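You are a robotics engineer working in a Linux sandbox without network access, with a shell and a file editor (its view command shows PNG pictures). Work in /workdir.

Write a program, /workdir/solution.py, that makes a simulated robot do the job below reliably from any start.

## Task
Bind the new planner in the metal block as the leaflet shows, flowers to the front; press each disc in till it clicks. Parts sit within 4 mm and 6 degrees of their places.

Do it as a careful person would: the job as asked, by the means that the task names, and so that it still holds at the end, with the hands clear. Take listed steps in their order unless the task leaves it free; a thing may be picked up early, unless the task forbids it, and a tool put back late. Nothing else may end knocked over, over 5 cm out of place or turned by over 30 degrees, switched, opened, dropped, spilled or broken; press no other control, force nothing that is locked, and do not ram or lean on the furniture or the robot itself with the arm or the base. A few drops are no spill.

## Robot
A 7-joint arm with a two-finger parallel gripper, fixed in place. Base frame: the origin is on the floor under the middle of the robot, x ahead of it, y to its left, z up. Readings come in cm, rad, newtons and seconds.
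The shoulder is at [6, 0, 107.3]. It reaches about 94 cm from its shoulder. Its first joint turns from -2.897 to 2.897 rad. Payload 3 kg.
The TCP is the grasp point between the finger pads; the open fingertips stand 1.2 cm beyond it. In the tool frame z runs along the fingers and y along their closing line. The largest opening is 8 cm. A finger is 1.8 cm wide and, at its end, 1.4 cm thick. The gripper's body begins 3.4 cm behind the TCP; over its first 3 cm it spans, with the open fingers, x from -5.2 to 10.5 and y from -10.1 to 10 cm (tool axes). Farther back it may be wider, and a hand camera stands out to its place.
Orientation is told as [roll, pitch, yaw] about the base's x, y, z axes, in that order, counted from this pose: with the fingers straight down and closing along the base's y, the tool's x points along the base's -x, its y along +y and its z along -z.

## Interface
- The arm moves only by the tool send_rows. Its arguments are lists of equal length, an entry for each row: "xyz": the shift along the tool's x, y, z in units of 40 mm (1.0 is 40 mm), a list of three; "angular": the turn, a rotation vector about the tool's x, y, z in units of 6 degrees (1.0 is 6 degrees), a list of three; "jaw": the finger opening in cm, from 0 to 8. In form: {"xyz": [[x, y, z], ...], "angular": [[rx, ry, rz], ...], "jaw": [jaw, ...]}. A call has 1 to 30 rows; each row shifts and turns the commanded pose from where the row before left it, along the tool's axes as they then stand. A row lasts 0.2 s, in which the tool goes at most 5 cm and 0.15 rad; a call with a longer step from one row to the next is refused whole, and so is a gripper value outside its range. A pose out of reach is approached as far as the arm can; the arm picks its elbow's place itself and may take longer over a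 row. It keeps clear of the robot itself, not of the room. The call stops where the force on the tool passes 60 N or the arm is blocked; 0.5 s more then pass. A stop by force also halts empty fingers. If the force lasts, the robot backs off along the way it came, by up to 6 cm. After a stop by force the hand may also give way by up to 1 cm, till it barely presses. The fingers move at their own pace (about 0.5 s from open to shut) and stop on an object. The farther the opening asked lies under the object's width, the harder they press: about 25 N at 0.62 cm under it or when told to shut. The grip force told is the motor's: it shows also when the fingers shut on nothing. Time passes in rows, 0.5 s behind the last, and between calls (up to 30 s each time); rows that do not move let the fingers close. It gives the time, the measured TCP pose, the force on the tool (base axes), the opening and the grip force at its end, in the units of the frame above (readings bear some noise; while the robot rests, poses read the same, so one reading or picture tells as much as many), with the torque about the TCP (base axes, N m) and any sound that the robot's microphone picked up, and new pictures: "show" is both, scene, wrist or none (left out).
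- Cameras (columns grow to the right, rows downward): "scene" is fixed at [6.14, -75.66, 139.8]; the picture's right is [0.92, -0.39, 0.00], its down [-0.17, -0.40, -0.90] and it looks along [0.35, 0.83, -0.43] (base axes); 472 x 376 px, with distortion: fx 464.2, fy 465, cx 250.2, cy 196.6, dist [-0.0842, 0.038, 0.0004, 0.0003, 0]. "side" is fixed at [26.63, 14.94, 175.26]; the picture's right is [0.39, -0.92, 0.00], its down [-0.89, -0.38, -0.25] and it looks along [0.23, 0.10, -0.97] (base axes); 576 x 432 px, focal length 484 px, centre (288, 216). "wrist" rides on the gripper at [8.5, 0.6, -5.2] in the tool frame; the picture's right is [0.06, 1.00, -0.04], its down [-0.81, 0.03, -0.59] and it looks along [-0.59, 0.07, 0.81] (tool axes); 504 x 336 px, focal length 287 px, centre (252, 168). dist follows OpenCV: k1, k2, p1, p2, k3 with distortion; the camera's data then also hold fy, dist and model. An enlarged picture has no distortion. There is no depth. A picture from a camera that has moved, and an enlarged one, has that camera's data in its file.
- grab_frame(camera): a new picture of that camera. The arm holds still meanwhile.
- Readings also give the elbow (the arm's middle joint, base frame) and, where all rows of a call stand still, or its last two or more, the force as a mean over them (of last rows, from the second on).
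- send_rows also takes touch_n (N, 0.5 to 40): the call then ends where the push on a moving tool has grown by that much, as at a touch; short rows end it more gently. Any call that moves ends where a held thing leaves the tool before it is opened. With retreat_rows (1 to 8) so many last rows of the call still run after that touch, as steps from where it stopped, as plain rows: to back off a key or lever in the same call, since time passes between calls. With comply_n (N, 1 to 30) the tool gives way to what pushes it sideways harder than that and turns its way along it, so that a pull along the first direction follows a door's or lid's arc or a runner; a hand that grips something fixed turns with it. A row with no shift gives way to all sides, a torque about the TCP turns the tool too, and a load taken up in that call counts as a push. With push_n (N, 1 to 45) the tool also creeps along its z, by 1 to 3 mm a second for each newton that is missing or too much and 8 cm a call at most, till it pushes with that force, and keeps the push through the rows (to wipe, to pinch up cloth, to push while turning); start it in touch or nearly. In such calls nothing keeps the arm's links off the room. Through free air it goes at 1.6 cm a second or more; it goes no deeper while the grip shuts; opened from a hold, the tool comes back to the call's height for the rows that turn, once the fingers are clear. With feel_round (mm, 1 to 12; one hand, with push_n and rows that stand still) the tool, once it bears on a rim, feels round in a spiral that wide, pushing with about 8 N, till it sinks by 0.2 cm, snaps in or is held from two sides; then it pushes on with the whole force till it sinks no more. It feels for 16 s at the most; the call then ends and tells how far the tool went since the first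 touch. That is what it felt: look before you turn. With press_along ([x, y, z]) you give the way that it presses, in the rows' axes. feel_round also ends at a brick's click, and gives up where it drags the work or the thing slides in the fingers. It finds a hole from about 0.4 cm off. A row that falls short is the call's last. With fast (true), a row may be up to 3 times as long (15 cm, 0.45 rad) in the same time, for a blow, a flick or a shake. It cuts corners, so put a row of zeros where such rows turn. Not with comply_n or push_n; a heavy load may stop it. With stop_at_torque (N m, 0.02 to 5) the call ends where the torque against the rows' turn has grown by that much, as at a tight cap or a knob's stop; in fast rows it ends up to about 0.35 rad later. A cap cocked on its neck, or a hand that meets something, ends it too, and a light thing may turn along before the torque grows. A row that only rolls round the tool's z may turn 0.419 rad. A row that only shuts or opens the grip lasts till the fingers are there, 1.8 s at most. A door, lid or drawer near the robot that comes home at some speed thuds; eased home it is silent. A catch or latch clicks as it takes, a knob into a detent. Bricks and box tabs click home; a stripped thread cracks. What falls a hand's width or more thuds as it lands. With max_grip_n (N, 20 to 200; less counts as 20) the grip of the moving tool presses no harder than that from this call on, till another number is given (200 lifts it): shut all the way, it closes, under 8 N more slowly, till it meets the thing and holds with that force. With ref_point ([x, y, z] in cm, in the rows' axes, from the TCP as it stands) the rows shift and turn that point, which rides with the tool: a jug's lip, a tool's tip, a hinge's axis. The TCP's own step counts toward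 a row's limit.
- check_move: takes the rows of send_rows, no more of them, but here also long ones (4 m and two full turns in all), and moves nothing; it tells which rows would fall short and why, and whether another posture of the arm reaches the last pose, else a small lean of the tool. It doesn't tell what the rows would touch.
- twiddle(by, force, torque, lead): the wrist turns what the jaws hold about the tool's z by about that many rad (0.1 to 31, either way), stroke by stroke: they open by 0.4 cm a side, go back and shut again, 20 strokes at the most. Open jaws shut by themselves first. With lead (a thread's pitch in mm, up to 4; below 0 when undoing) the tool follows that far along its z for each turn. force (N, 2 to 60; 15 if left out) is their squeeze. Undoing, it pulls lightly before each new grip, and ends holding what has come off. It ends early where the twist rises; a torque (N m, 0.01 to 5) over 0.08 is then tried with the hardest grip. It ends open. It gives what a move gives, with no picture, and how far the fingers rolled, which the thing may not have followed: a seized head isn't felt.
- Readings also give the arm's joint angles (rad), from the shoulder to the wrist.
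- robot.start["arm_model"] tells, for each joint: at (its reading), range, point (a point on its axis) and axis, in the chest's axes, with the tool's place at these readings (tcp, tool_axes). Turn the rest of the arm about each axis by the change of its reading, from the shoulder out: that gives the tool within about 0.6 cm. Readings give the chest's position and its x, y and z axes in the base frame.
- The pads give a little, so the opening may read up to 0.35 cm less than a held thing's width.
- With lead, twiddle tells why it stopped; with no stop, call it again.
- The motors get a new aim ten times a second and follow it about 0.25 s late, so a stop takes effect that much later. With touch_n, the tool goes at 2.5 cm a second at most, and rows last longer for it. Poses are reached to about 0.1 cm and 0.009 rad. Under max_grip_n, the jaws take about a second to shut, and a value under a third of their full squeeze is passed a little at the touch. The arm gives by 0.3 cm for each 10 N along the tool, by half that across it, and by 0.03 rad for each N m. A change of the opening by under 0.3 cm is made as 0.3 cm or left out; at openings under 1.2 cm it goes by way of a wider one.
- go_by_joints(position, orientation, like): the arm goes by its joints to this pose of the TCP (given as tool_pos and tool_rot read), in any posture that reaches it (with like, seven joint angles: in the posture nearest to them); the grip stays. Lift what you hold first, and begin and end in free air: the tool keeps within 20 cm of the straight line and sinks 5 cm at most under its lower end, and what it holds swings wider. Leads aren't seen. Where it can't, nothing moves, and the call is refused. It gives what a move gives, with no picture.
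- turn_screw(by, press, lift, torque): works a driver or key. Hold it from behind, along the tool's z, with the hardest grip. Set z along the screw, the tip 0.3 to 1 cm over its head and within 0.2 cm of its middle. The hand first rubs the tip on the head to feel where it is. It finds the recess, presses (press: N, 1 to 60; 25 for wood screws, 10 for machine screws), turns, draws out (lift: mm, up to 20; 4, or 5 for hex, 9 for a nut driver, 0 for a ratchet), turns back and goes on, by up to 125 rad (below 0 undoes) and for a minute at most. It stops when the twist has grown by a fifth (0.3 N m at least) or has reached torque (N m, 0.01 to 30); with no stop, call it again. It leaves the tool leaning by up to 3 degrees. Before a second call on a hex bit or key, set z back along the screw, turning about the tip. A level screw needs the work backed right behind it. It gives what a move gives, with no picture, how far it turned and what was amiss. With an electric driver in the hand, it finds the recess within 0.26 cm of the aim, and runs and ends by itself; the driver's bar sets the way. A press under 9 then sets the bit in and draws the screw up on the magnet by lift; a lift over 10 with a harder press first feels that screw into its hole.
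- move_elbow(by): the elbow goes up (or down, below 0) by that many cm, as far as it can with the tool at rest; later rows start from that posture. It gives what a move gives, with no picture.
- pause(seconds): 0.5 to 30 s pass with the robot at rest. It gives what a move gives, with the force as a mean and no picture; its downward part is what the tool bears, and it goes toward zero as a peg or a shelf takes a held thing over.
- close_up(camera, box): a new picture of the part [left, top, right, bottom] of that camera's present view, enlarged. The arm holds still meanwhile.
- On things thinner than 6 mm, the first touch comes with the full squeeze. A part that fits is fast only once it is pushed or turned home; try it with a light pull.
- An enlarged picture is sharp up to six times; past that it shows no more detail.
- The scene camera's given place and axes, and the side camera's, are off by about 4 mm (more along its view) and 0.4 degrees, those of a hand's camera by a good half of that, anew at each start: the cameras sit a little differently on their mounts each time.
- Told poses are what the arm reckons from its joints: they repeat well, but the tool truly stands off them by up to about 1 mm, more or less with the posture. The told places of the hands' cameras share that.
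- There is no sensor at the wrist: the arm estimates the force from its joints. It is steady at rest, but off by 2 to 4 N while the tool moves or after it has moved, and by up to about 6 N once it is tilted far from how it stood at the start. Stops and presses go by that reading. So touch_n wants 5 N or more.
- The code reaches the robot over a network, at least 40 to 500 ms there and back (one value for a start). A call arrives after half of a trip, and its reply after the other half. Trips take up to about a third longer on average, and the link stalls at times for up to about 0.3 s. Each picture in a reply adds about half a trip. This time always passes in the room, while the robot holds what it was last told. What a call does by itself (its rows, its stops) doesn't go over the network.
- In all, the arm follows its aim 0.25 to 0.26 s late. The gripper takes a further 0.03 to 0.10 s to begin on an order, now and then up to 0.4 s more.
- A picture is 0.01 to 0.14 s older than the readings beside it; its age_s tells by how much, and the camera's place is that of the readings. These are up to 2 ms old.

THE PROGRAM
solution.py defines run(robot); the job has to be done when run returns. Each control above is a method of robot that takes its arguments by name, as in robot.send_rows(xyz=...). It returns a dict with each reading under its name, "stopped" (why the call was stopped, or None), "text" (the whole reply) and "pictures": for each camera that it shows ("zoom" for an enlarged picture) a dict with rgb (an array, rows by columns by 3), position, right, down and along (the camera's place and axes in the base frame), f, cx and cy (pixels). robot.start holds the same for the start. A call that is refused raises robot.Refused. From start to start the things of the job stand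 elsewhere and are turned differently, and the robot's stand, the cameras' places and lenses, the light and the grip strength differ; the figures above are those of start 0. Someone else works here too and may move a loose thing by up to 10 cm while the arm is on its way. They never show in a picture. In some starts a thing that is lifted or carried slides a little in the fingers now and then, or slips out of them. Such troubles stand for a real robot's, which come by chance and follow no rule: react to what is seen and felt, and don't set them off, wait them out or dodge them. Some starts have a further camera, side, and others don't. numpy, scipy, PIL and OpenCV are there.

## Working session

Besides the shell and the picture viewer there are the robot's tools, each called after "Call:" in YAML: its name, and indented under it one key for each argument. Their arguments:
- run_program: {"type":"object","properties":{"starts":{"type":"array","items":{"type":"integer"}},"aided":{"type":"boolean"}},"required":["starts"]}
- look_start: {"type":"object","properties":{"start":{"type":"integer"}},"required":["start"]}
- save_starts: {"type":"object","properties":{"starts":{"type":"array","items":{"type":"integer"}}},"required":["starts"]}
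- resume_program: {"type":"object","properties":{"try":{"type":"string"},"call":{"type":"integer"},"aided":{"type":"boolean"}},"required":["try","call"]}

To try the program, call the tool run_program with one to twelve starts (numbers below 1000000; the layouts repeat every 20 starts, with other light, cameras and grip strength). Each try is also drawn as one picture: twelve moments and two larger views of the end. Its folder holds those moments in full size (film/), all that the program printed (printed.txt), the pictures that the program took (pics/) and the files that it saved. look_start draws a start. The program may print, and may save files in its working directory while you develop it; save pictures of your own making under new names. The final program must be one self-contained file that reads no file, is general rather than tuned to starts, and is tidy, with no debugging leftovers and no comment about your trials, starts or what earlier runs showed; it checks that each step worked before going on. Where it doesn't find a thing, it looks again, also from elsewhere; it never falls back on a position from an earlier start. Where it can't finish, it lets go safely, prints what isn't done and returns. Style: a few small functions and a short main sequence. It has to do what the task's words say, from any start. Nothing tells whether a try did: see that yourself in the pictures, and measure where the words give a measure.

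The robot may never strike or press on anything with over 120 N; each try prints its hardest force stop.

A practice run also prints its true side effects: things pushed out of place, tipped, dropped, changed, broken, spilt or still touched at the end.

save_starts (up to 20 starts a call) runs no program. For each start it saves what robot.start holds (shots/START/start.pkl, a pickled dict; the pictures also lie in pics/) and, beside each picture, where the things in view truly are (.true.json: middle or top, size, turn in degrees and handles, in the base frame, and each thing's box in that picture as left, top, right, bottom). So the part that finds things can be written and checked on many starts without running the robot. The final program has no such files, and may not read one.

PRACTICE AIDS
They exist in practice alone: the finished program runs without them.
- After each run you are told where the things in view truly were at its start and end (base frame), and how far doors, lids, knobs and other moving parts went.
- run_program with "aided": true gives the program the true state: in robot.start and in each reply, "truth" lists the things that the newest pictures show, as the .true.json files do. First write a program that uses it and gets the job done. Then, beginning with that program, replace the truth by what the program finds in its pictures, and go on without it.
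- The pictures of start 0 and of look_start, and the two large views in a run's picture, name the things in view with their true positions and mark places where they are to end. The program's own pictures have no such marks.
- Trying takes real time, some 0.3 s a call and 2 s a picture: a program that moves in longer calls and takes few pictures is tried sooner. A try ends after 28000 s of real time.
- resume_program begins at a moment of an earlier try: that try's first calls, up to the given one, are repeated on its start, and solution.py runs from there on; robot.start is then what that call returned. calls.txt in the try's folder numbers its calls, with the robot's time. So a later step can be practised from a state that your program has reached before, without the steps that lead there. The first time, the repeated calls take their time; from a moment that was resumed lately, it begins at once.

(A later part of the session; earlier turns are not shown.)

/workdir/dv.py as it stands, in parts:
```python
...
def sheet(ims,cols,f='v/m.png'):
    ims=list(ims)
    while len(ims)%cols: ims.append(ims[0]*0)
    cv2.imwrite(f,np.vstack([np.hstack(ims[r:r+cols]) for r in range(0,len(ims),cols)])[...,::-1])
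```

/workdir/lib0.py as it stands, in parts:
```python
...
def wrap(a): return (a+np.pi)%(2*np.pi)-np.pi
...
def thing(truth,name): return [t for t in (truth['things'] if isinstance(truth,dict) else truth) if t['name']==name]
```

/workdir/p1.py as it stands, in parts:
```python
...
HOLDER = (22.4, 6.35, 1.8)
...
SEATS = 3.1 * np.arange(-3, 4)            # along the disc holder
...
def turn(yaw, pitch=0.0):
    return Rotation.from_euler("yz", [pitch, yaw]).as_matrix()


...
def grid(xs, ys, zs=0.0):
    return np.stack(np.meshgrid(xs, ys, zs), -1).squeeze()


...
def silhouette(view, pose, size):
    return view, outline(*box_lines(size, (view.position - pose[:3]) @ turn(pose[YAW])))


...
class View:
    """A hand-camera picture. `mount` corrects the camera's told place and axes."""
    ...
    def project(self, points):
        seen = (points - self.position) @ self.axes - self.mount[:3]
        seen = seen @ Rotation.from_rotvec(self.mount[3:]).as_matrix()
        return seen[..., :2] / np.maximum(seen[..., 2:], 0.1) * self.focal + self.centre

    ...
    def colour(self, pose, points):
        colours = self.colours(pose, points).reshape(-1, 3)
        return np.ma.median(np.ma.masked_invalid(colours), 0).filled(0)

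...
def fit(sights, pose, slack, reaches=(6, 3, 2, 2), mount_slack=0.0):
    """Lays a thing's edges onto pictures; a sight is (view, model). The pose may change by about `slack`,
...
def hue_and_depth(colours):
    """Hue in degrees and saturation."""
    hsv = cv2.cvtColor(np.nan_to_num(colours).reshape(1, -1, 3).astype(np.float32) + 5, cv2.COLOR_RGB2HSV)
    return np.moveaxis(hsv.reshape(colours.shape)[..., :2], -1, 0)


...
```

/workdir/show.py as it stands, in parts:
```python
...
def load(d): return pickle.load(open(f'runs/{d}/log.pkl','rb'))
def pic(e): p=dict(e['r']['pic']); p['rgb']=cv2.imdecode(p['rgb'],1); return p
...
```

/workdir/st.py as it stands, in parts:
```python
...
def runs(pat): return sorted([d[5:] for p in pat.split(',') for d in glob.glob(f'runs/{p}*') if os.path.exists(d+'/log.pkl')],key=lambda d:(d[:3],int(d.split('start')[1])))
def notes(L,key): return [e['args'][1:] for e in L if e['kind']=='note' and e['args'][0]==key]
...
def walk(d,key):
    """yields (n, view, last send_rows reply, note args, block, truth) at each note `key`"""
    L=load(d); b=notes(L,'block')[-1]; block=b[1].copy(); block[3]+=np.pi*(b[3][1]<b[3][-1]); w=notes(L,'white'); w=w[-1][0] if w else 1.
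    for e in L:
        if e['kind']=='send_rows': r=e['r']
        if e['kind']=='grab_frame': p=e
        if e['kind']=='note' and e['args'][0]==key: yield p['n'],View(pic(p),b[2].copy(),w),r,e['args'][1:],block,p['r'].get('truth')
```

```bash
cd /workdir && cat p2.py && cat spy.py
```

```text
# ---------------------------------------------------------------- the arm

SHOULDER = np.array([6.0, 0.0, 107.3])
ARM_LENGTH = 71.5                         # from the shoulder to the wrist, nearly stretched
DOWN = np.diag([-1.0, 1.0, -1.0])
FINGERTIPS = -1.2 * UP
OPEN = 8.0


class Mishap(Exception):
    """A step went wrong and may be tried again."""


class Trouble(Exception):
    """The job can't go on."""


def azimuth(point):
    return np.arctan2(point[Y] - SHOULDER[Y], point[X] - SHOULDER[X])


def radius(point):
    return np.hypot(*(point[:2] - SHOULDER[:2]))


def twist(point, yaw):
    """How far the last joint stands from the middle of its range."""
    return wrap(yaw - azimuth(point) - np.pi / 4)


def easier(point, yaw):
    """This yaw or its opposite, whichever twists the wrist less."""
    return min((yaw, yaw + np.pi), key=lambda yaw: abs(twist(point, yaw)))


def hand_axes(attitude):
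    """Forward, left and up of the hand, for its tilt about x and y and its yaw."""
    return Rotation.from_rotvec(attitude * [1, 1, 0]).as_matrix() @ turn(attitude[Z])


def stance(point, yaw, at, pitch):
    """The TCP and attitude that bring the hand's point `at` to `point`, leaning out only as far as reach demands."""
    outward = heading(azimuth(point))
    yaw = azimuth(point) + np.pi / 4 + twist(point, yaw)
    for lean in np.arange(0, 1.2, 0.003):
        attitude = pitch * heading(yaw + np.pi / 2) - lean * np.cross(UP, outward) + yaw * UP
        axes = hand_axes(attitude)
        tcp = point[:3] - axes @ at
        aside = np.cross(axes[:, Z], np.cross(tcp - SHOULDER, axes[:, Z]))
        wrist = tcp + 20.7 * axes[:, Z] - 8.8 * aside / np.linalg.norm(aside)
        if np.linalg.norm(wrist - SHOULDER) < ARM_LENGTH:
            break
    return tcp, attitude


class Arm:
    """Moves in base coordinates. A point `at` of the hand is [forward, left, up] from the TCP."""

    def __init__(self, robot):
        self.robot = robot
        self.jaw, self.holding = OPEN, False
        self.mount, self.white = np.zeros(6), np.ones(3)
        self.read(robot.start)
        self.safe_height = SHOULDER[Z]

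    def read(self, reply):
        self.reply = reply
        self.tcp = np.array(reply["tool_pos"], float)
        self.axes = Rotation.from_euler("xyz", reply["tool_rot"]).as_matrix()
        tilt = np.cross(UP, self.axes[:, Z]) / np.sinc(np.arccos(min(self.axes[Z, Z], 1)) / np.pi)
        level = hand_axes(tilt).T @ self.axes
        joints = reply["joint angles"]
        wound = joints[0] + joints[2] - joints[6]
        self.attitude = tilt + UP * (wound + wrap(np.arctan2(level[Y, X], level[X, X]) - wound))

    def send(self, stances, **options):
        steps = list(zip([(self.tcp, self.axes), *stances], stances))
        self.read(self.robot.send_rows(
            xyz=[(DOWN @ a.T @ (q - p) / 4).tolist() for (p, a), (q, _) in steps],
            angular=[(DOWN @ Rotation.from_matrix(a.T @ b).as_rotvec(degrees=True) / 6).tolist()
                     for (_, a), (_, b) in steps],
            jaw=[self.jaw] * len(steps), **options))
        if self.holding and self.reply["width"] < 0.1:
            self.holding = False
            raise Mishap("it slipped from the fingers")

    def go(self, point, yaw, at=(0, 0, 0), pitch=0.0, step=4.5, **options):
        """Goes straight there. Tells whether a touch ended the move."""
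        tcp, attitude = stance(point, yaw, at, pitch)
        if abs(wrap(attitude[Z] - self.attitude[Z])) < 0.2:
            attitude[Z] = self.attitude[Z] + wrap(attitude[Z] - self.attitude[Z])
        while True:
            count = int(max(np.linalg.norm(tcp - self.tcp) / step, np.linalg.norm(attitude - self.attitude) / 0.13)) + 1
            path = zip(np.linspace(self.tcp, tcp, count + 1), np.linspace(self.attitude, attitude, count + 1))
            self.send([(p, hand_axes(a)) for p, a in path][1:31], **options)
            if count <= 30 or self.reply["stopped"]:
                return bool(self.reply["stopped"])

    def rise(self):
        if self.tcp[Z] < self.safe_height - 0.5:
            self.go(np.r_[self.tcp[:2], self.safe_height], self.attitude[Z])

    def travel(self, point, yaw, at=(0, 0, 0), pitch=0.0):
        """Goes there over everything on the table."""
        tcp, _ = stance(point, yaw, at, pitch)
        self.rise()
        if tcp[Z] < self.safe_height - 0.5:
            self.go(np.r_[tcp[:2], self.safe_height], yaw)
        self.go(point, yaw, at, pitch)

    def settle(self, point, yaw, at):
        """Works off the last millimetre by which the hand's point `at` misses its aim."""
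        aim = stance(point, yaw, at, 0.0)[1][Z]
        for _ in range(8):
            miss = point[:3] - self.tcp - self.axes @ at
            askew = wrap(aim - self.attitude[Z])
            along, across, _ = abs(miss @ self.axes)
            if along < 0.06 and across + 4.5 * abs(askew) < 0.055:
                break
            self.send([(self.tcp + 0.8 * miss, self.axes @ turn(0.8 * askew))])
        note("settled", miss @ self.axes, askew)  #D

    def grip(self, jaw):
        self.jaw = float(jaw)
        self.send([(self.tcp, self.axes)] * 2)

    def pinch(self):
        """Shuts on a thin thing, the last of the way from rest so as not to strike it."""
        self.grip(0.7)
        self.grip(0)
        if self.reply["stopped"]:
            self.grip(0)
        self.holding = 0.1 < self.reply["width"] < 0.8
        if not self.holding:
            self.grip(1.7)
            raise Mishap("the fingers missed it")

    def release(self, jaw):
        self.holding = False
        self.grip(jaw)

    def clicked(self):
        return any(sound in str(self.reply.get("heard")) for sound in ("snap", "click"))

    def look(self):
        return View(self.robot.grab_frame(camera="wrist")["pictures"]["wrist"], self.mount, self.white)

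    def view(self, point, yaw, at=(0, 0, 0), pitch=0.0):
        """A picture from there, or with as much of that yaw as the wrist allows."""
        self.travel(point, yaw - twist(point, yaw) + np.clip(twist(point, yaw), -2.6, 2.6), at, pitch)
        return self.look()

    def in_hand(self, view):
        """The newest view, with the hand's frame in place of the base frame."""
        return view.altered(position=(view.position - self.tcp) @ self.axes, axes=self.axes.T @ view.axes)


# ---------------------------------------------------------------- finding things

class Bench:
    """Where the things on the table are."""

    def __init__(self, arm):
        self.arm = arm
        self.table, self.scale = 74.0, 1.0    # rough, till the block is measured
        self.block = self.rack = self.holder = None
        self.rack_drawn = 0.0
        self.overview = []

    def guesses(self, what, last, spot, least):
        """Likely poses of a thing: where it was, where the overview shows it, then from new overviews."""
        if last is not None:
            yield last
        for reach, first in ((0, 0), (52, -5), (58, -22)):
            if reach:
                sweep = np.radians(np.arange(first, 120, 35))[::1 if azimuth(self.arm.tcp) < 0.8 else -1]
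                self.overview = [self.arm.view(SHOULDER + reach * heading(a) + 17 * UP, a, pitch=0.35) for a in sweep]
            score, pose = best(map(spot, self.overview))
            note("guess", what, reach, score, pose)  #D
            if score > least and radius(pose) > 42:
                yield np.r_[pose[:SCALE], self.scale]
        raise Trouble(f"the {what} was not found")

    def measure_block(self):
        """Views from all sides give the block's pose and front, the camera's mount and its white."""
        arm = self.arm
        for pose in self.guesses("block", None, lambda view: spot_block(view, self.table), 0.5):
            views, flanks = [], {}
            for quarter in sorted((-1, 0, 1, 2), key=lambda k: twist(pose, pose[YAW] + k * np.pi / 2)):
                yaw = pose[YAW] + quarter * np.pi / 2
                if quarter % 2:
                    views.append(arm.view(pose, yaw, (8, 0, -26), 0.6))
                views.append(arm.view(pose, yaw, (4 * (quarter % 2), 0, -13)))
                flanks[-quarter] = views[-1]
            arm.mount[:] = 0
            _, pose = fit([(view, BLOCK_OUTLINE) for view in views], pose, [2, 2, 2, 0.1, 0, 0.05], (24, 16))
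            share, pose = fit([(view, BLOCK_OUTLINE) for view in views], pose, [1, 1, 1, 0.05, 0, 0.05],
                              (16, 8, 4, 2, 2), [0.25, 0.25, 0.35, 0.005, 0.005, 0.005])
            label = {side: flanks[side].colour(pose, grid(np.arange(-4, 4.1, 0.5), side * 4.5, [-3, -2.5, -2])).sum()
                     / (flanks[side].colour(pose, grid([-8, -7, 7, 8], side * 4.5, [-3, -2.5, -2])).sum() + 1)
                     for side in (-1, 1)}
            note("block", share, pose, arm.mount, label)  #D
            if share > 0.6 and abs(label[1] - label[-1]) > 0.12:
                break
        pose[YAW] += np.pi * (label[1] < label[-1])
        self.block, self.scale = pose, pose[SCALE]
        self.table = pose[Z] - BLOCK[Z] * self.scale
        grey = np.array([view.colour(pose, grid(np.arange(-9, 10), [-3.2, 3.2])) for view in views])
        arm.white = np.median(grey / grey.mean(1, keepdims=True), 0)
        note("white", arm.white)  #D
        self.overview = [view.altered(rgb=view.rgb / arm.white) for view in self.overview]
        arm.safe_height = self.table + 29

    def spot_rack(self, view):
        area, pose = spot_rack(view, self.table, self.block)
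        if area > 0.08:
            tops = np.r_[pose[:2], self.table + 13 * self.scale, 0, 0, self.scale]
            score, edge = best(notched_edges(view, tops, COVER, np.radians(np.arange(0, 180, 2))))
            if score > 0.25:
                return area + score, np.r_[pose[:2], self.table, edge[YAW:]]
        return 0, None

    def find_pages(self, name):
        """The pages in the rack; this one is among them."""
        for rack in self.guesses(name, self.rack, self.spot_rack, 0):
            rack[YAW] = azimuth(rack) - np.pi / 2 + wrap(rack[YAW] + np.pi / 2 - azimuth(rack), np.pi)
            pages = read_rack(self.arm.view(rack, rack[YAW] + np.pi / 2, (7, 0, -32)), rack)
            if name in pages:
                self.rack = np.mean(list(pages.values()), 0)
                self.rack[Z] = self.table
                return pages

    def check_block(self, yaw):
        """Makes sure that the block still stands where it did, with the hand at this yaw."""
        for guess in self.guesses("block", self.block, lambda view: spot_block(view, self.table), 0.3):
            guess = np.r_[guess[:2], self.block[Z], self.block[YAW] + wrap(guess[YAW] - self.block[YAW], np.pi), 0, self.scale]
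            beside = shifted(guess, [0, -7 * abs(np.cos(yaw - guess[YAW])), 0])
            view = self.arm.view(beside, yaw, (5, 0, guess[Z] - self.arm.safe_height))
            view = view.without(guess, grid([-9.7, 9.7], [-1.9, 1.9], [0, SPINE + 0.2]))
            share, pose = fit([(view, BLOCK_OUTLINE)], guess, [0.5, 0.5, 0, 0.03, 0, 0], (8, 4, 2, 2))
            note("check block", share, (pose - self.block)[:3] @ turn(pose[YAW]), pose[YAW] - self.block[YAW])  #D
            if share > 0.5:
                if np.abs(place(pose, BLOCK_OUTLINE[:, :3]) - place(self.block, BLOCK_OUTLINE[:, :3])).max() > 0.3:
                    self.block = pose
                return

    def find_discs(self):
        """The colour of the disc in each of the holder's seats."""
        for guess in self.guesses("disc holder", self.holder, lambda view: spot_holder(view, self.table), 0.45):
            yaw = easier(guess, guess[YAW] + np.pi / 2)
            guess[YAW] = yaw - np.pi / 2
            above, front = self.arm.view(guess, yaw, (8, 0, -28), 0.6), self.arm.view(guess, yaw, (4, 0, -17))
            _, pose = fit([(above, HOLDER_FROM_ABOVE)], guess, [2, 2, 0, 0.1, 0, 0], (16, 8, 4))
            share, pose = fit([(above, HOLDER_FROM_ABOVE), (front, HOLDER_FROM_FRONT)], pose, [1, 1, 0.3, 0.05, 0, 0])
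            note("holder", share, pose)  #D
            if share > 0.6:
                self.holder = pose
                wood = above.colour(pose, grid(SEATS, -2.7))
                return {x: disc_colour(above, shifted(pose, [x, 0, DISC_RISE]), 1.2 * wood[0]) for x in SEATS}


# ---------------------------------------------------------------- pages

PAGE_GRIP = 0.7 * UP                      # a page's top, from the TCP
UPRIGHT_REACH = 79.5


def straddle(arm, top, yaw, at):
    """Lowers the open fingers round a thing till its top is at the hand's point `at`."""
    arm.go(top, yaw, -1.8 * UP)
    if arm.go(top, yaw, at, step=0.5, touch_n=8):
        raise Mishap("the fingers met something")


def reach_page(arm, bench, name):
    """The page's pose. A rack too far for the upright hand is drawn closer, and goes back with its last page."""
    for _ in range(3):
        arm.jaw = OPEN
        pages = bench.find_pages(name)
        page, handle = pages[name], min(pages.values(), key=radius)
        room = (UPRIGHT_REACH - 1 - max(map(radius, pages.values()))) / max(np.sin(azimuth(page) - page[YAW]), 0.6)
        distance = min(room, bench.rack_drawn)
        if radius(page) < UPRIGHT_REACH and (name != "front cover" or distance < 1.5):
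            return page
        yaw = easier(handle, handle[YAW])
        arm.jaw = 2.4
        arm.travel(handle, yaw, -4 * UP)
        straddle(arm, handle, yaw, PAGE_GRIP)
        arm.grip(0.7)
        arm.go(shifted(handle, [0, distance + 0.5 * np.sign(distance), 0]), yaw, PAGE_GRIP, step=0.4, touch_n=15)
        arm.grip(3.4)
        arm.rise()
        bench.rack_drawn -= distance
        bench.rack = shifted(bench.rack, [0, distance, 0])
    raise Mishap("the rack would not slide")


def take_page(arm, bench, name):
    """Lifts the page out of the rack. Returns its foot in the hand, and the hand's turn against the block."""
    size, block = page_size(name), bench.block
    rough = reach_page(arm, bench, name)
    front = arm.view(rough, rough[YAW] + np.pi / 2, (6, 0, -11))
    face_share, page = fit_face(front, size, rough)
    ways = [(taken, placed) for taken in (0, np.pi) for placed in (0, np.pi)]
    if name == "front cover":
        flowers = shows_flowers(front, page)
        ways = [(taken, placed) for taken, placed in ways if (taken == placed) == flowers]
    taken, placed = min(ways, key=lambda way: twist(page, page[YAW] + way[0]) ** 8 + twist(block, block[YAW] + way[1]) ** 8)
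    arm.jaw = 2.4
    arm.travel(page, page[YAW] + taken, -7 * UP)
    share, page = fit([(front, page_face(size)), (arm.look(), page_top(size))], page, [0.5, 0.5, 0.2, 0.02, 0, 0], (4, 2, 2))
    note("edge", face_share, share, page)  #D
    if face_share < 0.6 or share < 0.25:
        raise Mishap("it was not where it had been seen")
    yaw, drop = page[YAW] + taken, size[Z] * bench.scale * UP
    straddle(arm, page, yaw, PAGE_GRIP)
    arm.settle(page[:3] - drop, yaw, PAGE_GRIP - drop)
    arm.pinch()
    foot = (page[:3] - drop - arm.tcp) @ arm.axes * [1, 0, 1]
    arm.look()  #D
    arm.go(arm.tcp + 3.6 * UP, yaw, step=1)
    return foot, placed


def insert_page(arm, bench, slot, foot, placed):
    bench.check_block(bench.block[YAW] + placed)
    yaw = bench.block[YAW] + placed
    beside, mouth = place(bench.block, [[0, -3.2, 0], [0, slot, 0]])
    arm.travel(beside + 3 * UP, yaw, foot)
    arm.go(mouth + 2.2 * UP, yaw, foot, step=1)
    arm.settle(mouth + 2.2 * UP, yaw, foot)
    arm.look()  #D
    if not arm.go(mouth + 0.4 * UP, yaw, foot, step=0.2, touch_n=7):
        arm.settle(mouth + 0.4 * UP, yaw, foot)
        if not arm.go(mouth + (SPINE * bench.scale + 1.5 + foot[Z]) * UP, yaw, foot, step=0.2, touch_n=7):
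            arm.release(1.5)
            arm.grip(4)
            return
    arm.look()  #D
    raise Trouble("a page did not enter its slot")


def page_is_seated(arm, bench, name, slot):
    size, home = page_size(name), shifted(bench.block, [0, slot, SPINE])
    arm.rise()
    arm.jaw = OPEN
    view = arm.view(home, home[YAW] + np.pi / 2, (5, 0, -12))
    share, pose = fit([(view, page_face(size))], home, [0.3, 0.02, 0.3, 0, 0, 0], (3, 2, 2))
    note("seated", name, share, pose - home, page_name(view, size, pose))  #D
    return (share > 0.5 and np.linalg.norm(pose - home) < 0.4 and page_name(view, size, pose) == name
            and (name != "front cover" or shows_flowers(view, pose)))


def bind_page(arm, bench, name, slot):
    for _ in range(4):
        try:
            insert_page(arm, bench, slot, *take_page(arm, bench, name))
        except Mishap as mishap:
            print(f"The {name}: {mishap}.")
        if page_is_seated(arm, bench, name, slot):
            return
    raise Trouble(f"the {name} is not in its slot")


# ---------------------------------------------------------------- discs

DISC_GRIP = 0.6 * UP                      # a disc's top, from the TCP


def take_disc(arm, bench, colour):
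    arm.rise()
    arm.jaw = OPEN
    seats = [x for x, found in bench.find_discs().items() if found == colour]
    note("seats", seats)  #D
    if not seats:
        raise Trouble(f"no {colour} disc is left in the holder")
    top, yaw = place(bench.holder, [seats[0], 0, DISC_RISE + DISC / 2]), bench.holder[YAW] + np.pi / 2
    arm.jaw = 1.7
    arm.go(top, yaw, -6 * UP)
    share, _ = fit([(arm.look(), HOLDER_FROM_FRONT)], bench.holder, [0.2, 0.2, 0, 0.01, 0, 0], (3, 2))
    note("pre disc", share)  #D
    if share < 0.4:
        raise Mishap("the holder was not where it had been seen")
    straddle(arm, top, yaw, DISC_GRIP)
    arm.settle(top, yaw, DISC_GRIP)
    arm.pinch()
    arm.look()  #D
    arm.go(arm.tcp + 3 * UP, yaw, step=1)


def press(arm, point, yaw, at):
    """Presses straight down on `point` till it clicks, the disc yields in the fingers or the force is spent."""
    arm.go(point - 0.6 * UP, yaw, at, step=0.15, touch_n=8)
    lowest = arm.tcp[Z] - 0.4
    for _ in range(24):
        if arm.clicked() or arm.tcp[Z] < lowest or arm.reply["contact_force"][Z] > 48:
            break
        miss = point - arm.tcp - arm.axes @ at
        arm.send([(arm.tcp + np.r_[0.8 * miss[:2], -0.15], arm.axes)])
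    clicked = arm.clicked()
    note("press", clicked, arm.tcp + arm.axes @ at - point, arm.reply["contact_force"])  #D
    for _ in range(6):
        if arm.reply["contact_force"][Z] > 5:
            miss = point - arm.tcp - arm.axes @ at
            arm.send([(arm.tcp + np.r_[0.8 * miss[:2], 0.03 * arm.reply["contact_force"][Z]], arm.axes)])
    return clicked


def insert_disc(arm, bench, notch):
    bench.check_block(easier(bench.block, bench.block[YAW] + np.pi / 2))
    yaw = easier(bench.block, bench.block[YAW] + np.pi / 2)
    home, half = place(bench.block, [notch, 0, SPINE + DISC_RISE]), DISC / 2 * bench.scale * UP
    arm.travel(home + 3 * UP, yaw, DISC_GRIP - half)
    arm.settle(home + 3 * UP, yaw, DISC_GRIP - half)
    arm.look()  #D
    clicked = press(arm, home, yaw, DISC_GRIP - half)
    arm.release(1.0)
    arm.go(home + half + UP, yaw, FINGERTIPS, step=1)
    if not clicked:
        arm.grip(0)
        arm.settle(home + half + UP, yaw, FINGERTIPS)
        clicked = press(arm, home + half, yaw, FINGERTIPS)
    arm.go(home + 7 * UP, yaw)  #D
    arm.look()  #D
    if not clicked:
        raise Trouble("a disc did not click in")


def bind_disc(arm, bench, colour, notch):
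    for _ in range(4):
        try:
            take_disc(arm, bench, colour)
            return insert_disc(arm, bench, notch)
        except Mishap as mishap:
            print(f"A {colour} disc: {mishap}.")
    raise Trouble(f"a {colour} disc is not in its notch")


def run(robot):
    arm = Arm(robot)
    bench = Bench(arm)
    try:
        bench.measure_block()
        for name, slot in zip(PAGE_HUES, SLOTS):
            note("PAGE", name)  #D
            bind_page(arm, bench, name, slot)
        for colour, notches in (("gold", NOTCHES[0::2]), ("red", NOTCHES[1::2])):
            for notch in notches:
                note("DISC", colour, notch)  #D
                bind_disc(arm, bench, colour, notch)
    except Trouble as trouble:
        print("Not finished:", trouble)
    arm.rise()
    arm.view(bench.block, easier(bench.block, bench.block[YAW] + np.pi / 2), (8, 0, -28), 0.6)  #D


# ---- development logging
import pickle, traceback, time
LOG = []
def note(*a):
    LOG.append(dict(kind='note', args=copy.deepcopy(a)))
class Spy:
    def __init__(s, robot):
        s._r = robot; s.start = robot.start; s.Refused = robot.Refused; s.n = 0
        LOG.append(dict(kind='start', truth=robot.start.get('truth')))
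    def __getattr__(s, name):
        def call(**kw):
            r = getattr(s._r, name)(**kw); s.n += 1
            e = {k: v for k, v in r.items() if k != 'pictures'}
            for cam, pic in (r.get('pictures') or {}).items():
                e['pic'] = dict(pic, rgb=cv2.imencode('.png', pic['rgb'])[1])
            LOG.append(dict(kind=name, n=s.n, kw=kw, r=e))
            return r
        return call
_run = run
def run(robot):
    try:
        _run(Spy(robot))
    except Exception:
        traceback.print_exc(); print(traceback.format_exc()[-600:])
    pickle.dump(LOG, open('log.pkl', 'wb'))
```

```bash
cd /workdir && cat res.py ev.py st.py dv.py pics.py sh.sh show.py t8.py; ls runs; ls runs/012_start10; cat shots/0/pics/*.true.json | head -80
```

```text
# judge runs from the last truth
from st import *
from lib0 import thing
def judge(T):
    b=thing(T,'binding block')
    if not b: return 'no block'
    b=b[0]; return b
for d in runs(sys.argv[1]):
    L=load(d); B=notes(L,'block'); txt=open(f'runs/{d}/printed.txt').read().strip().replace('\n',' / ')[-260:]
    Ts=[e['r']['truth'] for e in L if e.get('r',{}).get('truth')]
    last=[e for e in L if e['kind']=='send_rows'][-1]; stops=[l for l in extra(last['r']) if 'stops' in l or 'hardest' in l]
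    o=f"{d} t{last['r']['t']:.0f}"
    if Ts:
        T=Ts[-1]; b=thing(T,'binding block')[0]; blk=B[-1][1]; s=blk[5]; yaw=blk[3]+np.pi*(abs(wrap(blk[3]-np.radians(b['yaw'])))>1.5)
        c=np.r_[b['centre'][:2],b['foot_top_z'][1]]; loc=lambda t:(np.array(t['centre'])-c)@turn(yaw)
        pe=[np.linalg.norm(loc(thing(T,n)[0])-s*np.array([0,y,8-page_size(n)[2]/2])) if thing(T,n) else 99 for n,y in zip(PAGE_HUES,SLOTS)]
        D=[loc(t) for t in thing(T,'binding disc')] or [np.ones(3)*99]
        de=[min(np.linalg.norm(x-s*np.array([n,0,8.9])) for x in D) for n in NOTCHES]
        fl=thing(T,'front cover') and abs(wrap(thing(T,'front cover')[0]['yaw']-b['yaw'],360))<6
        o+=f" {'OK ' if max(pe+de)<.38 and fl else 'BAD'} p{g(max(pe))} d{g(max(de))}"
    P=notes(L,'press'); o+=' F'+','.join(f"{a[2][2]:.0f}{'' if a[0] else '!'}" for a in P if a[2][2]>5 or not a[0])
    m=lambda k,i=0:g(min([a[i] for a in notes(L,k)],default=0))
    o+=f" blk{m('block')} chk{m('check block')}/{g(max([np.abs(a[1]).max() for a in notes(L,'check block')],default=0))} face{m('edge')} edge{m('edge',1)} seat{m('seated',1)}/{g(max([np.linalg.norm(a[2]) for a in notes(L,'seated')],default=0))} hold{m('holder')} pre{m('pre disc')}"
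    print(o,*stops,txt)
# events per run: in-hand offsets by truth, slips, moves
from show import *
import glob,os
from scipy.spatial.transform import Rotation as Rot
for d in sorted(glob.glob(f'runs/{sys.argv[1]}*'),key=lambda d:(d[5:8],int(d.split('start')[1]))):
    if not os.path.exists(d+'/log.pkl'): continue
    L=load(d[5:]); o=d[5:]+':'; last=None; cur=None; ref=None; pos={}
    for e in L:
        if e['kind']=='note' and e['args'][0] in('PAGE','DISC'): cur=e['args'][1]; ref=None; o+=' |'+cur[:2]
        if e['kind']=='send_rows':
            last=e['r']; jaw=e['kw']['jaw'][-1]
            if jaw>0: ref=None; t0=last['t']; z0=last['tool_pos'][2]
            if 'left the tool' in last['text']: o+=f" LEFT@{e['n']}(t+{last['t']-t0:.1f} z+{last['tool_pos'][2]-z0:.0f})"
        if e['kind']=='grab_frame' and e['r'].get('truth'):
            T=e['r']['truth']
            for t in T:
                if t['name'] in('binding block','page rack','disc rack','leaflet'):
                    if t['name'] in pos and np.linalg.norm(np.subtract(t['centre'],pos[t['name']]))>.8: o+=f" MOVE@{e['n']} {t['name'][:6]}{f(np.subtract(t['centre'],pos[t['name']])[:2])}"
                    pos[t['name']]=t['centre']
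            if cur and jaw==0 and last['width']>.15:
                name=cur if ' ' in cur else 'binding disc'; c=[t for t in T if t['name']==name]
                if not c: continue
                t=min(c,key=lambda t:np.linalg.norm(np.subtract(t['centre'],last['tool_pos'])))
                rel=np.subtract(t['centre'],last['tool_pos'])@Rot.from_euler('xyz',last['tool_rot']).as_matrix()
                if ref is None: ref=rel
                elif np.abs(rel-ref).max()>.17: o+=f" slide@{e['n']}{f((rel-ref)[[0,2]].round(1))}"+(f"t{t['tilt']}" if ' ' in cur else ''); ref=rel
    print(o, open(d+'/printed.txt').read()[-200:])
from show import *
import glob,os
def runs(pat): return sorted([d[5:] for p in pat.split(',') for d in glob.glob(f'runs/{p}*') if os.path.exists(d+'/log.pkl')],key=lambda d:(d[:3],int(d.split('start')[1])))
def notes(L,key): return [e['args'][1:] for e in L if e['kind']=='note' and e['args'][0]==key]
def g(x): return f(np.round(x,2)).replace('0.','.') if np.max(np.abs(x))<10 else f(np.round(x,1))
from dv import *
def walk(d,key):
    """yields (n, view, last send_rows reply, note args, block, truth) at each note `key`"""
    L=load(d); b=notes(L,'block')[-1]; block=b[1].copy(); block[3]+=np.pi*(b[3][1]<b[3][-1]); w=notes(L,'white'); w=w[-1][0] if w else 1.
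    for e in L:
        if e['kind']=='send_rows': r=e['r']
        if e['kind']=='grab_frame': p=e
        if e['kind']=='note' and e['args'][0]==key: yield p['n'],View(pic(p),b[2].copy(),w),r,e['args'][1:],block,p['r'].get('truth')
from p1 import *
def draw(v,pose,model,k=2,box=None):
    im=cv2.resize(np.clip(v.rgb,0,255).astype(np.uint8),None,fx=k,fy=k,interpolation=cv2.INTER_CUBIC)
    at,n,f,ins=find_edges(v,pose,model,2); m=v.project(place(pose,model[:,:3])); e=v.project(place(pose,model[:,3:6]))
    for a,b,c,nn,ok,i in zip(m,e,at,n,f,ins):
        if not i: continue
        good=ok and abs((a-c)@nn)<1.2
        P=lambda p:tuple(int(x) for x in ((p+.5)*k-.5)*16)
        cv2.line(im,P(a-(b-a)*.6),P(a+(b-a)*.6),(0,255,0) if good else (255,0,0),1,cv2.LINE_AA,4)
    if box is not None: im=im[box[1]*k:box[3]*k,box[0]*k:box[2]*k]
    return im
def sheet(ims,cols,f='v/m.png'):
    ims=list(ims)
    while len(ims)%cols: ims.append(ims[0]*0)
    cv2.imwrite(f,np.vstack([np.hstack(ims[r:r+cols]) for r in range(0,len(ims),cols)])[...,::-1])
# pics.py cols run:n,n,n ...
from show import *
from dv import sheet
ims=[]
for a in sys.argv[2:]:
    d,ns=a.split(':'); L={e.get('n'):e for e in load(d)}
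    for n in ns.split(','):
        n=int(n)
        while 'pic' not in L[n].get('r',{}): n-=1
        im=pic(L[n])['rgb']; im=cv2.resize(im,(504,336)) if im.shape[:2]!=(336,504) else im.copy()
        ims.append(cv2.putText(im,f'{d}:{n}',(3,14),0,.5,(255,0,0),1))
sheet(ims,int(sys.argv[1]))
#!/bin/sh
python3 show.py "$@" | cut -c1-${W:-170} | sed -E 's/([ [-])0\./\1./g'
import sys,pickle,numpy as np,cv2
np.set_printoptions(precision=3,suppress=True,linewidth=200)
STD=('t','tool_pos','tool_rot','contact_force','moment','width','grasp_force','joint angles','elbow',"joints allow a turn about the tool's z of",'chest position','chest axes')
def load(d): return pickle.load(open(f'runs/{d}/log.pkl','rb'))
def pic(e): p=dict(e['r']['pic']); p['rgb']=cv2.imdecode(p['rgb'],1); return p
def f(a):
    if isinstance(a,(float,np.floating)): return f'{a:.3f}'.rstrip('0')
    if isinstance(a,np.ndarray) and a.ndim==0: return f(float(a))
    if isinstance(a,(np.ndarray,list,tuple)): return '['+' '.join(f(x) for x in a)+']'
    if isinstance(a,dict): return '{'+' '.join(f'{k}:{f(v)}' for k,v in a.items())+'}'
    return str(a)
def extra(r): return [l for l in r['text'].split('\n') if l.split(':')[0] not in STD and 'as a mean' not in l and 'mean' not in l.split(':')[0]]
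if __name__=='__main__':
    L=load(sys.argv[1]); lo,hi=(int(sys.argv[2]),int(sys.argv[3])) if len(sys.argv)>3 else (0,9999); full=len(sys.argv)>4; n=0
    for e in L:
        n=e.get('n',n)
        if not lo<=n<=hi: continue
        if e['kind']=='note': print(n,*map(f,e['args']))
        elif e['kind']=='send_rows':
            r=e['r']
            if full or r['stopped'] or extra(r): print(n,'  >',r['t'],r['tool_pos'],r['tool_rot'],'F',r['contact_force'],'w',r['width'],extra(r))
        elif full and 'r' in e: print(n,'  ',e['kind'])
from st import *
from lib0 import thing
a=np.radians(np.arange(-50,51,10)); R=[]
for d in runs(sys.argv[1]):
    L=load(d); P=[e for e in L if e['kind']=='grab_frame']; w=notes(L,'white')[-1][0]; o=d
    for n,v2,r,args,b,T in walk(d,'holder'):
        v1=View(pic([p for p in P if p['n']<n][-1]),v2.mount,w)
        sh,h=fit([silhouette(v,args[1],HOLDER) for v in (v1,v2)],args[1],[1,1,.3,.05,0,0]); 
        D=[(np.array(t['centre'])-h[:3])@turn(h[3]) for t in thing(T,'binding disc')]; D=[x for x in D if abs(x[1])<1 and abs(x[2]-.9)<1]
        if D: o+=f" {g(sh)}{g(np.mean([[wrap(x[0],3.1*h[5]),x[1],x[2]-.9*h[5]] for x in D],0))}"
        for x in SEATS:
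            occ=any(abs(q[0]-x*h[5])<1 for q in D); row=[occ]
            for v in (v1,v2):
                wood=v.colour(h,grid(SEATS,-2.7)); C=v.colour(h,np.c_[a*0+x,2.15*np.sin(a-.7*(v is v2)),.9+2.15*np.cos(a-.7*(v is v2))]); hue,dep=hue_and_depth(C)
                row+=[wrap(hue,360),dep,C[0]/wood[0],(C[0]-C[1:].min())/wood[0]]
            R.append(row)
    if len(o)>12: print(o)
R=np.array(R,float); occ=R[:,0]>0; gold=R[:,5]>17
for name,m in (('gold',occ&gold),('red',occ&~gold),('empty',~occ)): print(name,m.sum(),R[m,1:].min(0).round(2),R[m,1:].max(0).round(2))
002_start0
003_start0
004_start0
005_start0
006_start0
007_start21
007_start22
007_start23
007_start24
007_start25
007_start26
007_start27
007_start28
007_start29
007_start30
007_start31
007_start32
008_start22
009_start0
009_start2
010_start1
010_start3
010_start4
010_start5
010_start6
010_start7
010_start8
010_start9
011_start7
012_start1
012_start10
012_start11
012_start12
012_start13
012_start16
012_start6
012_start7
013_start9
calls.txt
film
film.png
log.pkl
pics
printed.txt
solution.py
{"time_s": 0.0, "things": [{"name": "binding block", "centre": [47.8, 27.6, 76.8], "size": [22.0, 9.0, 5.0], "yaw": 27.0, "tilt": 0, "foot_top_z": [74.3, 79.3], "box": [204, 203, 281, 259]}, {"name": "front cover", "centre": [49.0, 51.6, 81.1], "size": [19.0, 0.3, 12.4], "yaw": -71.0, "tilt": 1, "foot_top_z": [74.9, 87.3], "box": [200, 156, 239, 202]}, {"name": "pink section", "centre": [56.7, 54.2, 80.7], "size": [17.8, 0.5, 11.7], "yaw": 109.0, "tilt": 0, "foot_top_z": [74.9, 86.6], "box": [221, 152, 257, 194]}, {"name": "yellow section", "centre": [41.5, 49.0, 80.7], "size": [17.8, 0.5, 11.7], "yaw": 109.0, "tilt": 0, "foot_top_z": [74.9, 86.6], "box": [180, 164, 218, 209]}, {"name": "blue section", "centre": [52.9,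 52.9, 80.7], "size": [17.8, 0.5, 11.7], "yaw": 109.0, "tilt": 0, "foot_top_z": [74.9, 86.6], "box": [211, 155, 248, 197]}, {"name": "back cover", "centre": [45.2, 50.3, 81.1], "size": [19.0, 0.3, 12.4], "yaw": -71.0, "tilt": 1, "foot_top_z": [74.9, 87.3], "box": [189, 159, 229, 205]}, {"name": "binding disc", "centre": [61.3, 9.8, 77.0], "size": [0.4, 4.4, 4.4], "yaw": -124.0, "tilt": 4, "foot_top_z": [74.6, 79.3], "box": [310, 243, 328, 253]}, {"name": "binding disc", "centre": [57.8, 4.7, 77.0], "size": [0.4, 4.4, 4.4], "yaw": -124.0, "tilt": 4, "foot_top_z": [74.6, 79.3], "box": [309, 256, 327, 268]}, {"name": "binding disc", "centre": [59.5, 7.2, 77.0], "size": [0.4, 4.4, 4.4], "yaw": -124.0, "tilt": 4, "foot_top_z": [74.6, 79.3], "box": [309, 249, 327, 260]}, {"name": "binding disc", "centre": [52.5, -3.0, 77.0], "size": [0.4, 4.4, 4.4], "yaw": -124.0, "tilt": 4, "foot_top_z": [74.6, 79.3], "box": [305, 278, 324, 292]}, {"name": "binding disc", "centre": [54.3, -0.4, 77.0], "size": [0.4, 4.4, 4.4], "yaw": -124.0, "tilt": 4, "foot_top_z": [74.6, 79.3], "box": [306, 270, 325, 283]}, {"name": "binding disc", "centre": [50.8, -5.6, 77.0], "size": [0.4, 4.4, 4.4], "yaw": -126.0, "tilt": 4, "foot_top_z": [74.6, 79.3], "box": [303, 286, 323, 300]}, {"name": "binding disc", "centre": [56.0, 2.1, 77.0], "size": [0.4, 4.4, 4.4], "yaw": -124.0, "tilt": 4, "foot_top_z": [74.6, 79.3], "box": [308, 263, 326, 275]}, {"name": "page rack", "centre": [49.1, 51.6, 76.0], "size": [21.0, 20.0, 3.4], "yaw": -71.0, "tilt": 0, "foot_top_z": [74.3, 77.7], "box": [175, 188, 265, 223]}]}{"time_s": 0.0, "things": [{"name": "binding block", "centre": [47.8, 27.6, 76.8], "size": [22.0, 9.0, 5.0], "yaw": 27.0, "tilt": 0, "foot_top_z": [74.3, 79.3], "box": [244, 168, 295, 278]}, {"name": "front cover",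 "centre": [49.0, 51.6, 81.1], "size": [19.0, 0.3, 12.4], "yaw": -71.0, "tilt": 1, "foot_top_z": [74.9, 87.3], "box": [108, 155, 213, 178]}, {"name": "pink section", "centre": [56.7, 54.2, 80.7], "size": [17.8, 0.5, 11.7], "yaw": 109.0, "tilt": 0, "foot_top_z": [74.9, 86.6], "box": [119, 117, 214, 143]}, {"name": "yellow section", "centre": [41.5, 49.0, 80.7], "size": [17.8, 0.5, 11.7], "yaw": 109.0, "tilt": 0, "foot_top_z": [74.9, 86.6], "box": [106, 194, 206, 214]}, {"name": "blue section", "centre": [52.9, 52.9, 80.7], "size": [17.8, 0.5, 11.7], "yaw": 109.0, "tilt": 0, "foot_top_z": [74.9, 86.6], "box": [116, 136, 212, 161]}, {"name": "back cover", "centre": [45.2, 50.3, 81.1], "size": [19.0, 0.3, 12.4], "yaw": -71.0, "tilt": 1, "foot_top_z": [74.9, 87.3], "box": [104, 174, 211, 196]}, {"name": "binding disc", "centre": [61.3, 9.8, 77.0], "size": [0.4, 4.4, 4.4], "yaw": -124.0, "tilt": 4, "foot_top_z": [74.6, 79.3], "box": [362, 191, 380, 204]}, {"name": "binding disc", "centre": [57.8, 4.7, 77.0], "size": [0.4, 4.4, 4.4], "yaw": -124.0, "tilt": 4, "foot_top_z": [74.6, 79.3], "box": [379, 215, 397, 228]}, {"name": "binding disc", "centre": [59.5, 7.2, 77.0], "size": [0.4, 4.4, 4.4], "yaw": -124.0, "tilt": 4, "foot_top_z": [74.6, 79.3], "box": [371, 203, 389, 216]}, {"name": "binding disc", "centre": [52.5, -3.0, 77.0], "size": [0.4, 4.4, 4.4], "yaw": -124.0, "tilt": 4, "foot_top_z": [74.6, 79.3], "box": [406, 252, 424, 265]}, {"name": "binding disc", "centre": [54.3, -0.4, 77.0], "size": [0.4, 4.4, 4.4], "yaw": -124.0, "tilt": 4, "foot_top_z": [74.6, 79.3], "box": [397, 239, 415, 252]}, {"name": "binding disc", "centre": [50.8, -5.6, 77.0], "size": [0.4, 4.4, 4.4], "yaw": -126.0, "tilt": 4, "foot_top_z": [74.6, 79.3], "box": [415, 264, 434, 277]}, {"name": "binding disc",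 "centre": [56.0, 2.1, 77.0], "size": [0.4, 4.4, 4.4], "yaw": -124.0, "tilt": 4, "foot_top_z": [74.6, 79.3], "box": [388, 227, 406, 240]}, {"name": "page rack", "centre": [49.1, 51.6, 76.0], "size": [21.0, 20.0, 3.4], "yaw": -71.0, "tilt": 0, "foot_top_z": [74.3, 77.7], "box": [112, 130, 224, 226]}]}{"time_s": 0.0, "things": [{"name": "binding block", "centre": [47.8, 27.6, 76.8], "size": [22.0, 9.0, 5.0], "yaw": 27.0, "tilt": 0, "foot_top_z": [74.3, 79.3], "box": [75, 176, 210, 296]}, {"name": "front cover", "centre": [49.0, 51.6, 81.1], "size": [19.0, 0.3, 12.4], "yaw": -71.0, "tilt": 1, "foot_top_z": [74.9, 87.3], "box": [243, 283, 329, 320]}, {"name": "pink section", "centre": [56.7, 54.2, 80.7], "size": [17.8, 0.5, 11.7], "yaw": 109.0, "tilt": 0, "foot_top_z": [74.9, 86.6], "box": [260, 308, 329, 336]}, {"name": "yellow section", "centre": [41.5, 49.0, 80.7], "size": [17.8, 0.5, 11.7], "yaw": 109.0, "tilt": 0, "foot_top_z": [74.9, 86.6], "box": [231, 208, 367, 287]}, {"name": "blue section", "centre": [52.9, 52.9, 80.7], "size": [17.8, 0.5, 11.7], "yaw": 109.0, "tilt": 0, "foot_top_z": [74.9, 86.6], "box": [254, 298, 328, 328]}, {"name": "back cover", "centre": [45.2, 50.3, 81.1], "size": [19.0, 0.3, 12.4], "yaw": -71.0, "tilt": 1, "foot_top_z": [74.9, 87.3], "box": [236, 262, 322, 307]}, {"name": "binding disc", "centre": [61.3, 9.8, 77.0], "size": [0.4, 4.4, 4.4], "yaw": -124.0, "tilt": 4, "foot_top_z": [74.6, 79.3]}, {"name": "binding disc", "centre": [57.8, 4.7, 77.0], "size": [0.4, 4.4, 4.4], "yaw": -124.0, "tilt": 4, "foot_top_z": [74.6, 79.3]}, {"name": "binding disc", "centre": [59.5, 7.2, 77.0], "size": [0.4, 4.4, 4.4], "yaw": -124.0, "tilt": 4, "foot_top_z": [74.6, 79.3]}, {"name": "binding disc", "centre": [52.5, -3.0, 77.0], "size": [0.4, 4.4, 4.4], "yaw":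 -124.0, "tilt": 4, "foot_top_z": [74.6, 79.3]}, {"name": "binding disc", "centre": [54.3, -0.4, 77.0], "size": [0.4, 4.4, 4.4], "yaw": -124.0, "tilt": 4, "foot_top_z": [74.6, 79.3]}, {"name": "binding disc", "centre": [50.8, -5.6, 77.0], "size": [0.4, 4.4, 4.4], "yaw": -126.0, "tilt": 4, "foot_top_z": [74.6, 79.3]}, {"name": "binding disc", "centre": [56.0, 2.1, 77.0], "size": [0.4, 4.4, 4.4], "yaw": -124.0, "tilt": 4, "foot_top_z": [74.6, 79.3], "box": [0, 261, 17, 285]}, {"name": "page rack", "centre": [49.1, 51.6, 76.0], "size": [21.0, 20.0, 3.4], "yaw": -71.0, "tilt": 0, "foot_top_z": [74.3, 77.7], "box": [219, 183, 360, 252]}]}
```

View /workdir/start0/pics/000_scene.png

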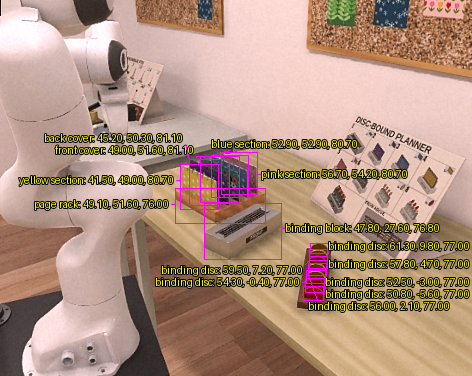

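```bash
cd /workdir && cat > t9.py <<'E'
from st import *
ims=[]
for d in ['012_start6','012_start10','012_start12','010_start3']:
    L=load(d); P=[e for e in L if e['kind']=='grab_frame']; W=list(walk(d,'holder'))
    n,v2,r,args,b,T=W[min(3,len(W)-1)]
    v1=View(pic([p for p in P if p['n']<n][-1]),v2.mount,notes(L,'white')[-1][0])
    for v in (v1,v2):
        c=v.project(args[1][:3]).astype(int); im=np.clip(v.rgb,0,255).astype(np.uint8)
        ims.append(cv2.resize(cv2.getRectSubPix(im,(320,130),(float(c[0]),float(c[1]-10))),None,fx=2,fy=2))
sheet(ims,2)
E
python3 t9.py
```

```text
Traceback (most recent call last):
  File "/workdir/t9.py", line 6, in <module>
    v1=View(pic([p for p in P if p['n']<n][-1]),v2.mount,notes(L,'white')[-1][0])
                                                         ~~~~~~~~~~~~~~~~^^^^
IndexError: list index out of range
```

View /workdir/v/m.png

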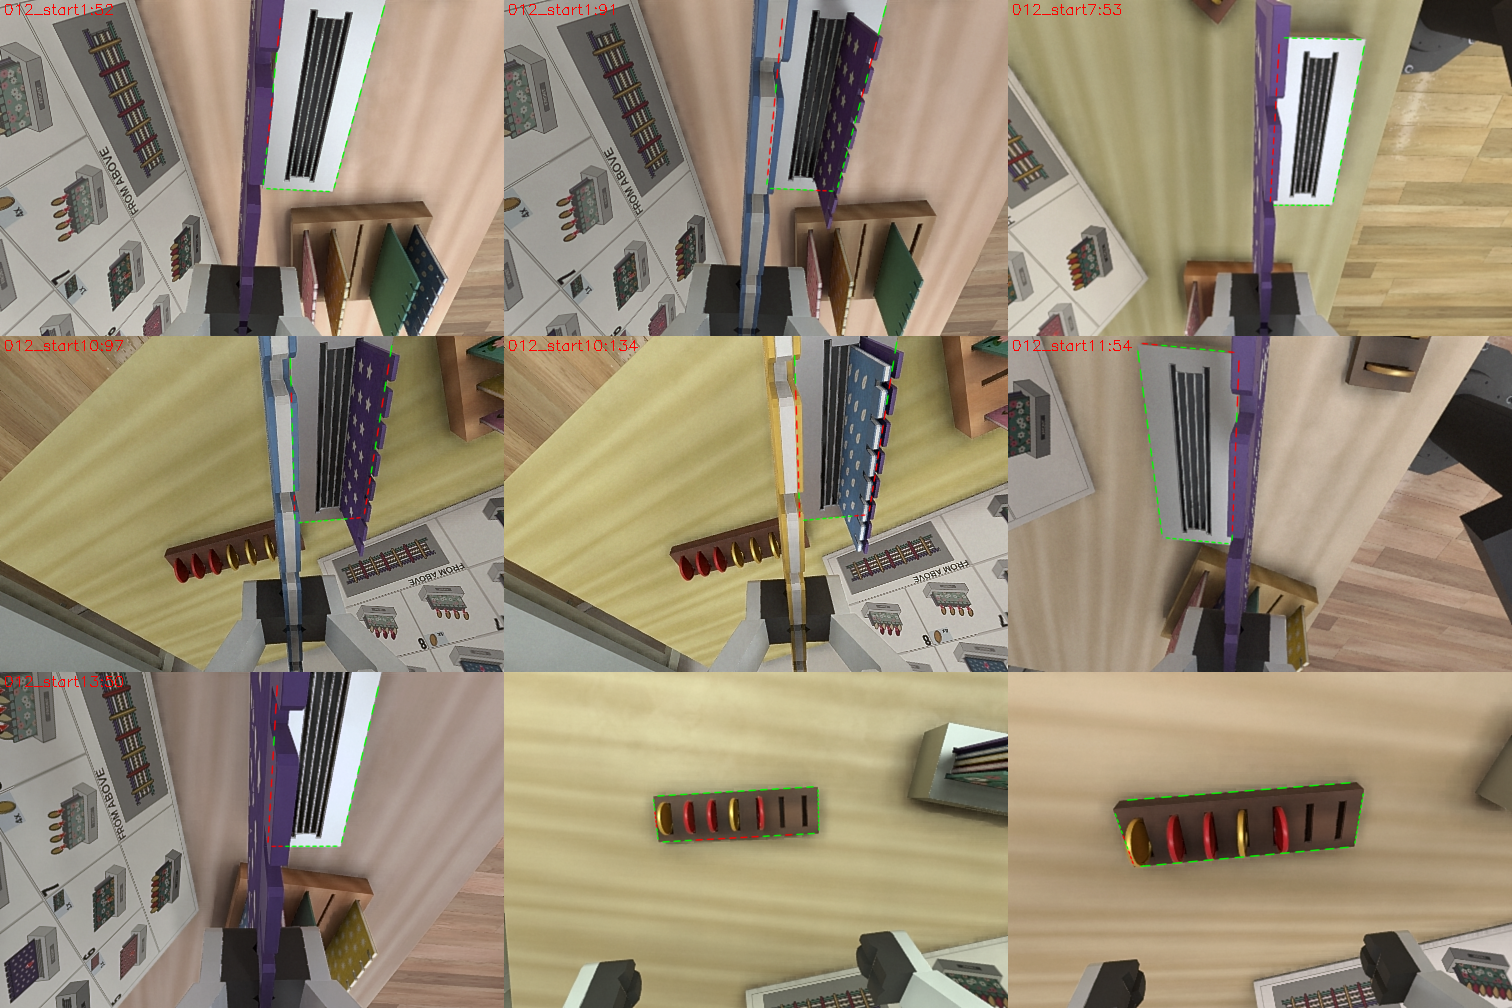

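```bash
cd /workdir && cat > t8.py <<'E'
from st import *
from lib0 import thing
a=np.radians(np.arange(-50,51,10)); R=[]
for d in runs(sys.argv[1]):
    L=load(d); P=[e for e in L if e['kind']=='grab_frame']; w=notes(L,'white'); w=w[-1][0] if w else 1.; o=d
    for n,v2,r,args,b,T in walk(d,'holder'):
        v1=View(pic([p for p in P if p['n']<n][-1]),v2.mount,w)
        sh,h=fit([silhouette(v,args[1],HOLDER) for v in (v1,v2)],args[1],[1,1,.3,.05,0,0]); 
        D=[(np.array(t['centre'])-h[:3])@turn(h[3]) for t in thing(T,'binding disc')]; D=[x for x in D if abs(x[1])<1 and abs(x[2]-.9)<1]
        for x in SEATS:
            occ=any(abs(q[0]-x*h[5])<1 for q in D); row=[occ]
            for v in (v1,v2):
                wood=v.colour(h,grid(SEATS,-2.7)); C=v.colour(h,np.c_[a*0+x,2.15*np.sin(a-.7*(v is v2)),.9+2.15*np.cos(a-.7*(v is v2))]); hue,dep=hue_and_depth(C)
                S=v.colour(h,grid(x,np.arange(-1.5,1.6,.3))); hs,_=hue_and_depth(S)
                row+=[wrap(hue,360),(C[0]-C[1:].min())/wood[0],wrap(hs,360),S[0]/wood[0],(S[0]-S[1:].min())/wood[0]]
            R.append(row)
R=np.array(R,float); occ=R[:,0]>0; gold=R[:,6]>17
for name,m in (('gold',occ&gold),('red',occ&~gold),('empty',~occ)): print(name,m.sum(),R[m,1:].min(0).round(2),R[m,1:].max(0).round(2))
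E
python3 t8.py 009,010,012
```

```text
gold 80 [30.05  0.66 20.24  0.4   0.31 30.66  0.66 20.45  0.41  0.36] [48.19  1.32 48.26  2.18  1.31 48.52  1.7  48.56  2.87  1.69]
red 96 [-10.18   0.88 -10.18   0.5    0.4  -10.43   1.08 -10.2    0.38   0.36] [ 6.17  1.47 11.91  2.02  1.4   4.53  1.83 11.52  1.73  1.23]
empty 69 [14.52  0.14 10.84  0.23  0.11 12.81  0.11  8.44  0.11  0.08] [36.34  0.57 39.55  0.42  0.21 35.6   0.59 36.    0.31  0.24]
```

```bash
cd /workdir && cat >> t8.py <<'E'
for nm,s in (('front sum',R[:,7]+R[:,10]),('top sum',R[:,2]+R[:,5]),('all',R[:,7]+R[:,10]+R[:,2]+R[:,5])): print(nm,np.sort(s[occ])[:4].round(2),np.sort(s[~occ])[-4:].round(2))
E
python3 t8.py 009,010,012 | tail -3
```

```text
front sum [1.33 1.41 1.41 1.41] [0.8  0.8  0.8  0.82]
top sum [1.07 1.14 1.15 1.15] [0.73 0.73 0.74 0.75]
all [2.58 2.59 2.62 2.64] [1.48 1.48 1.48 1.49]
```

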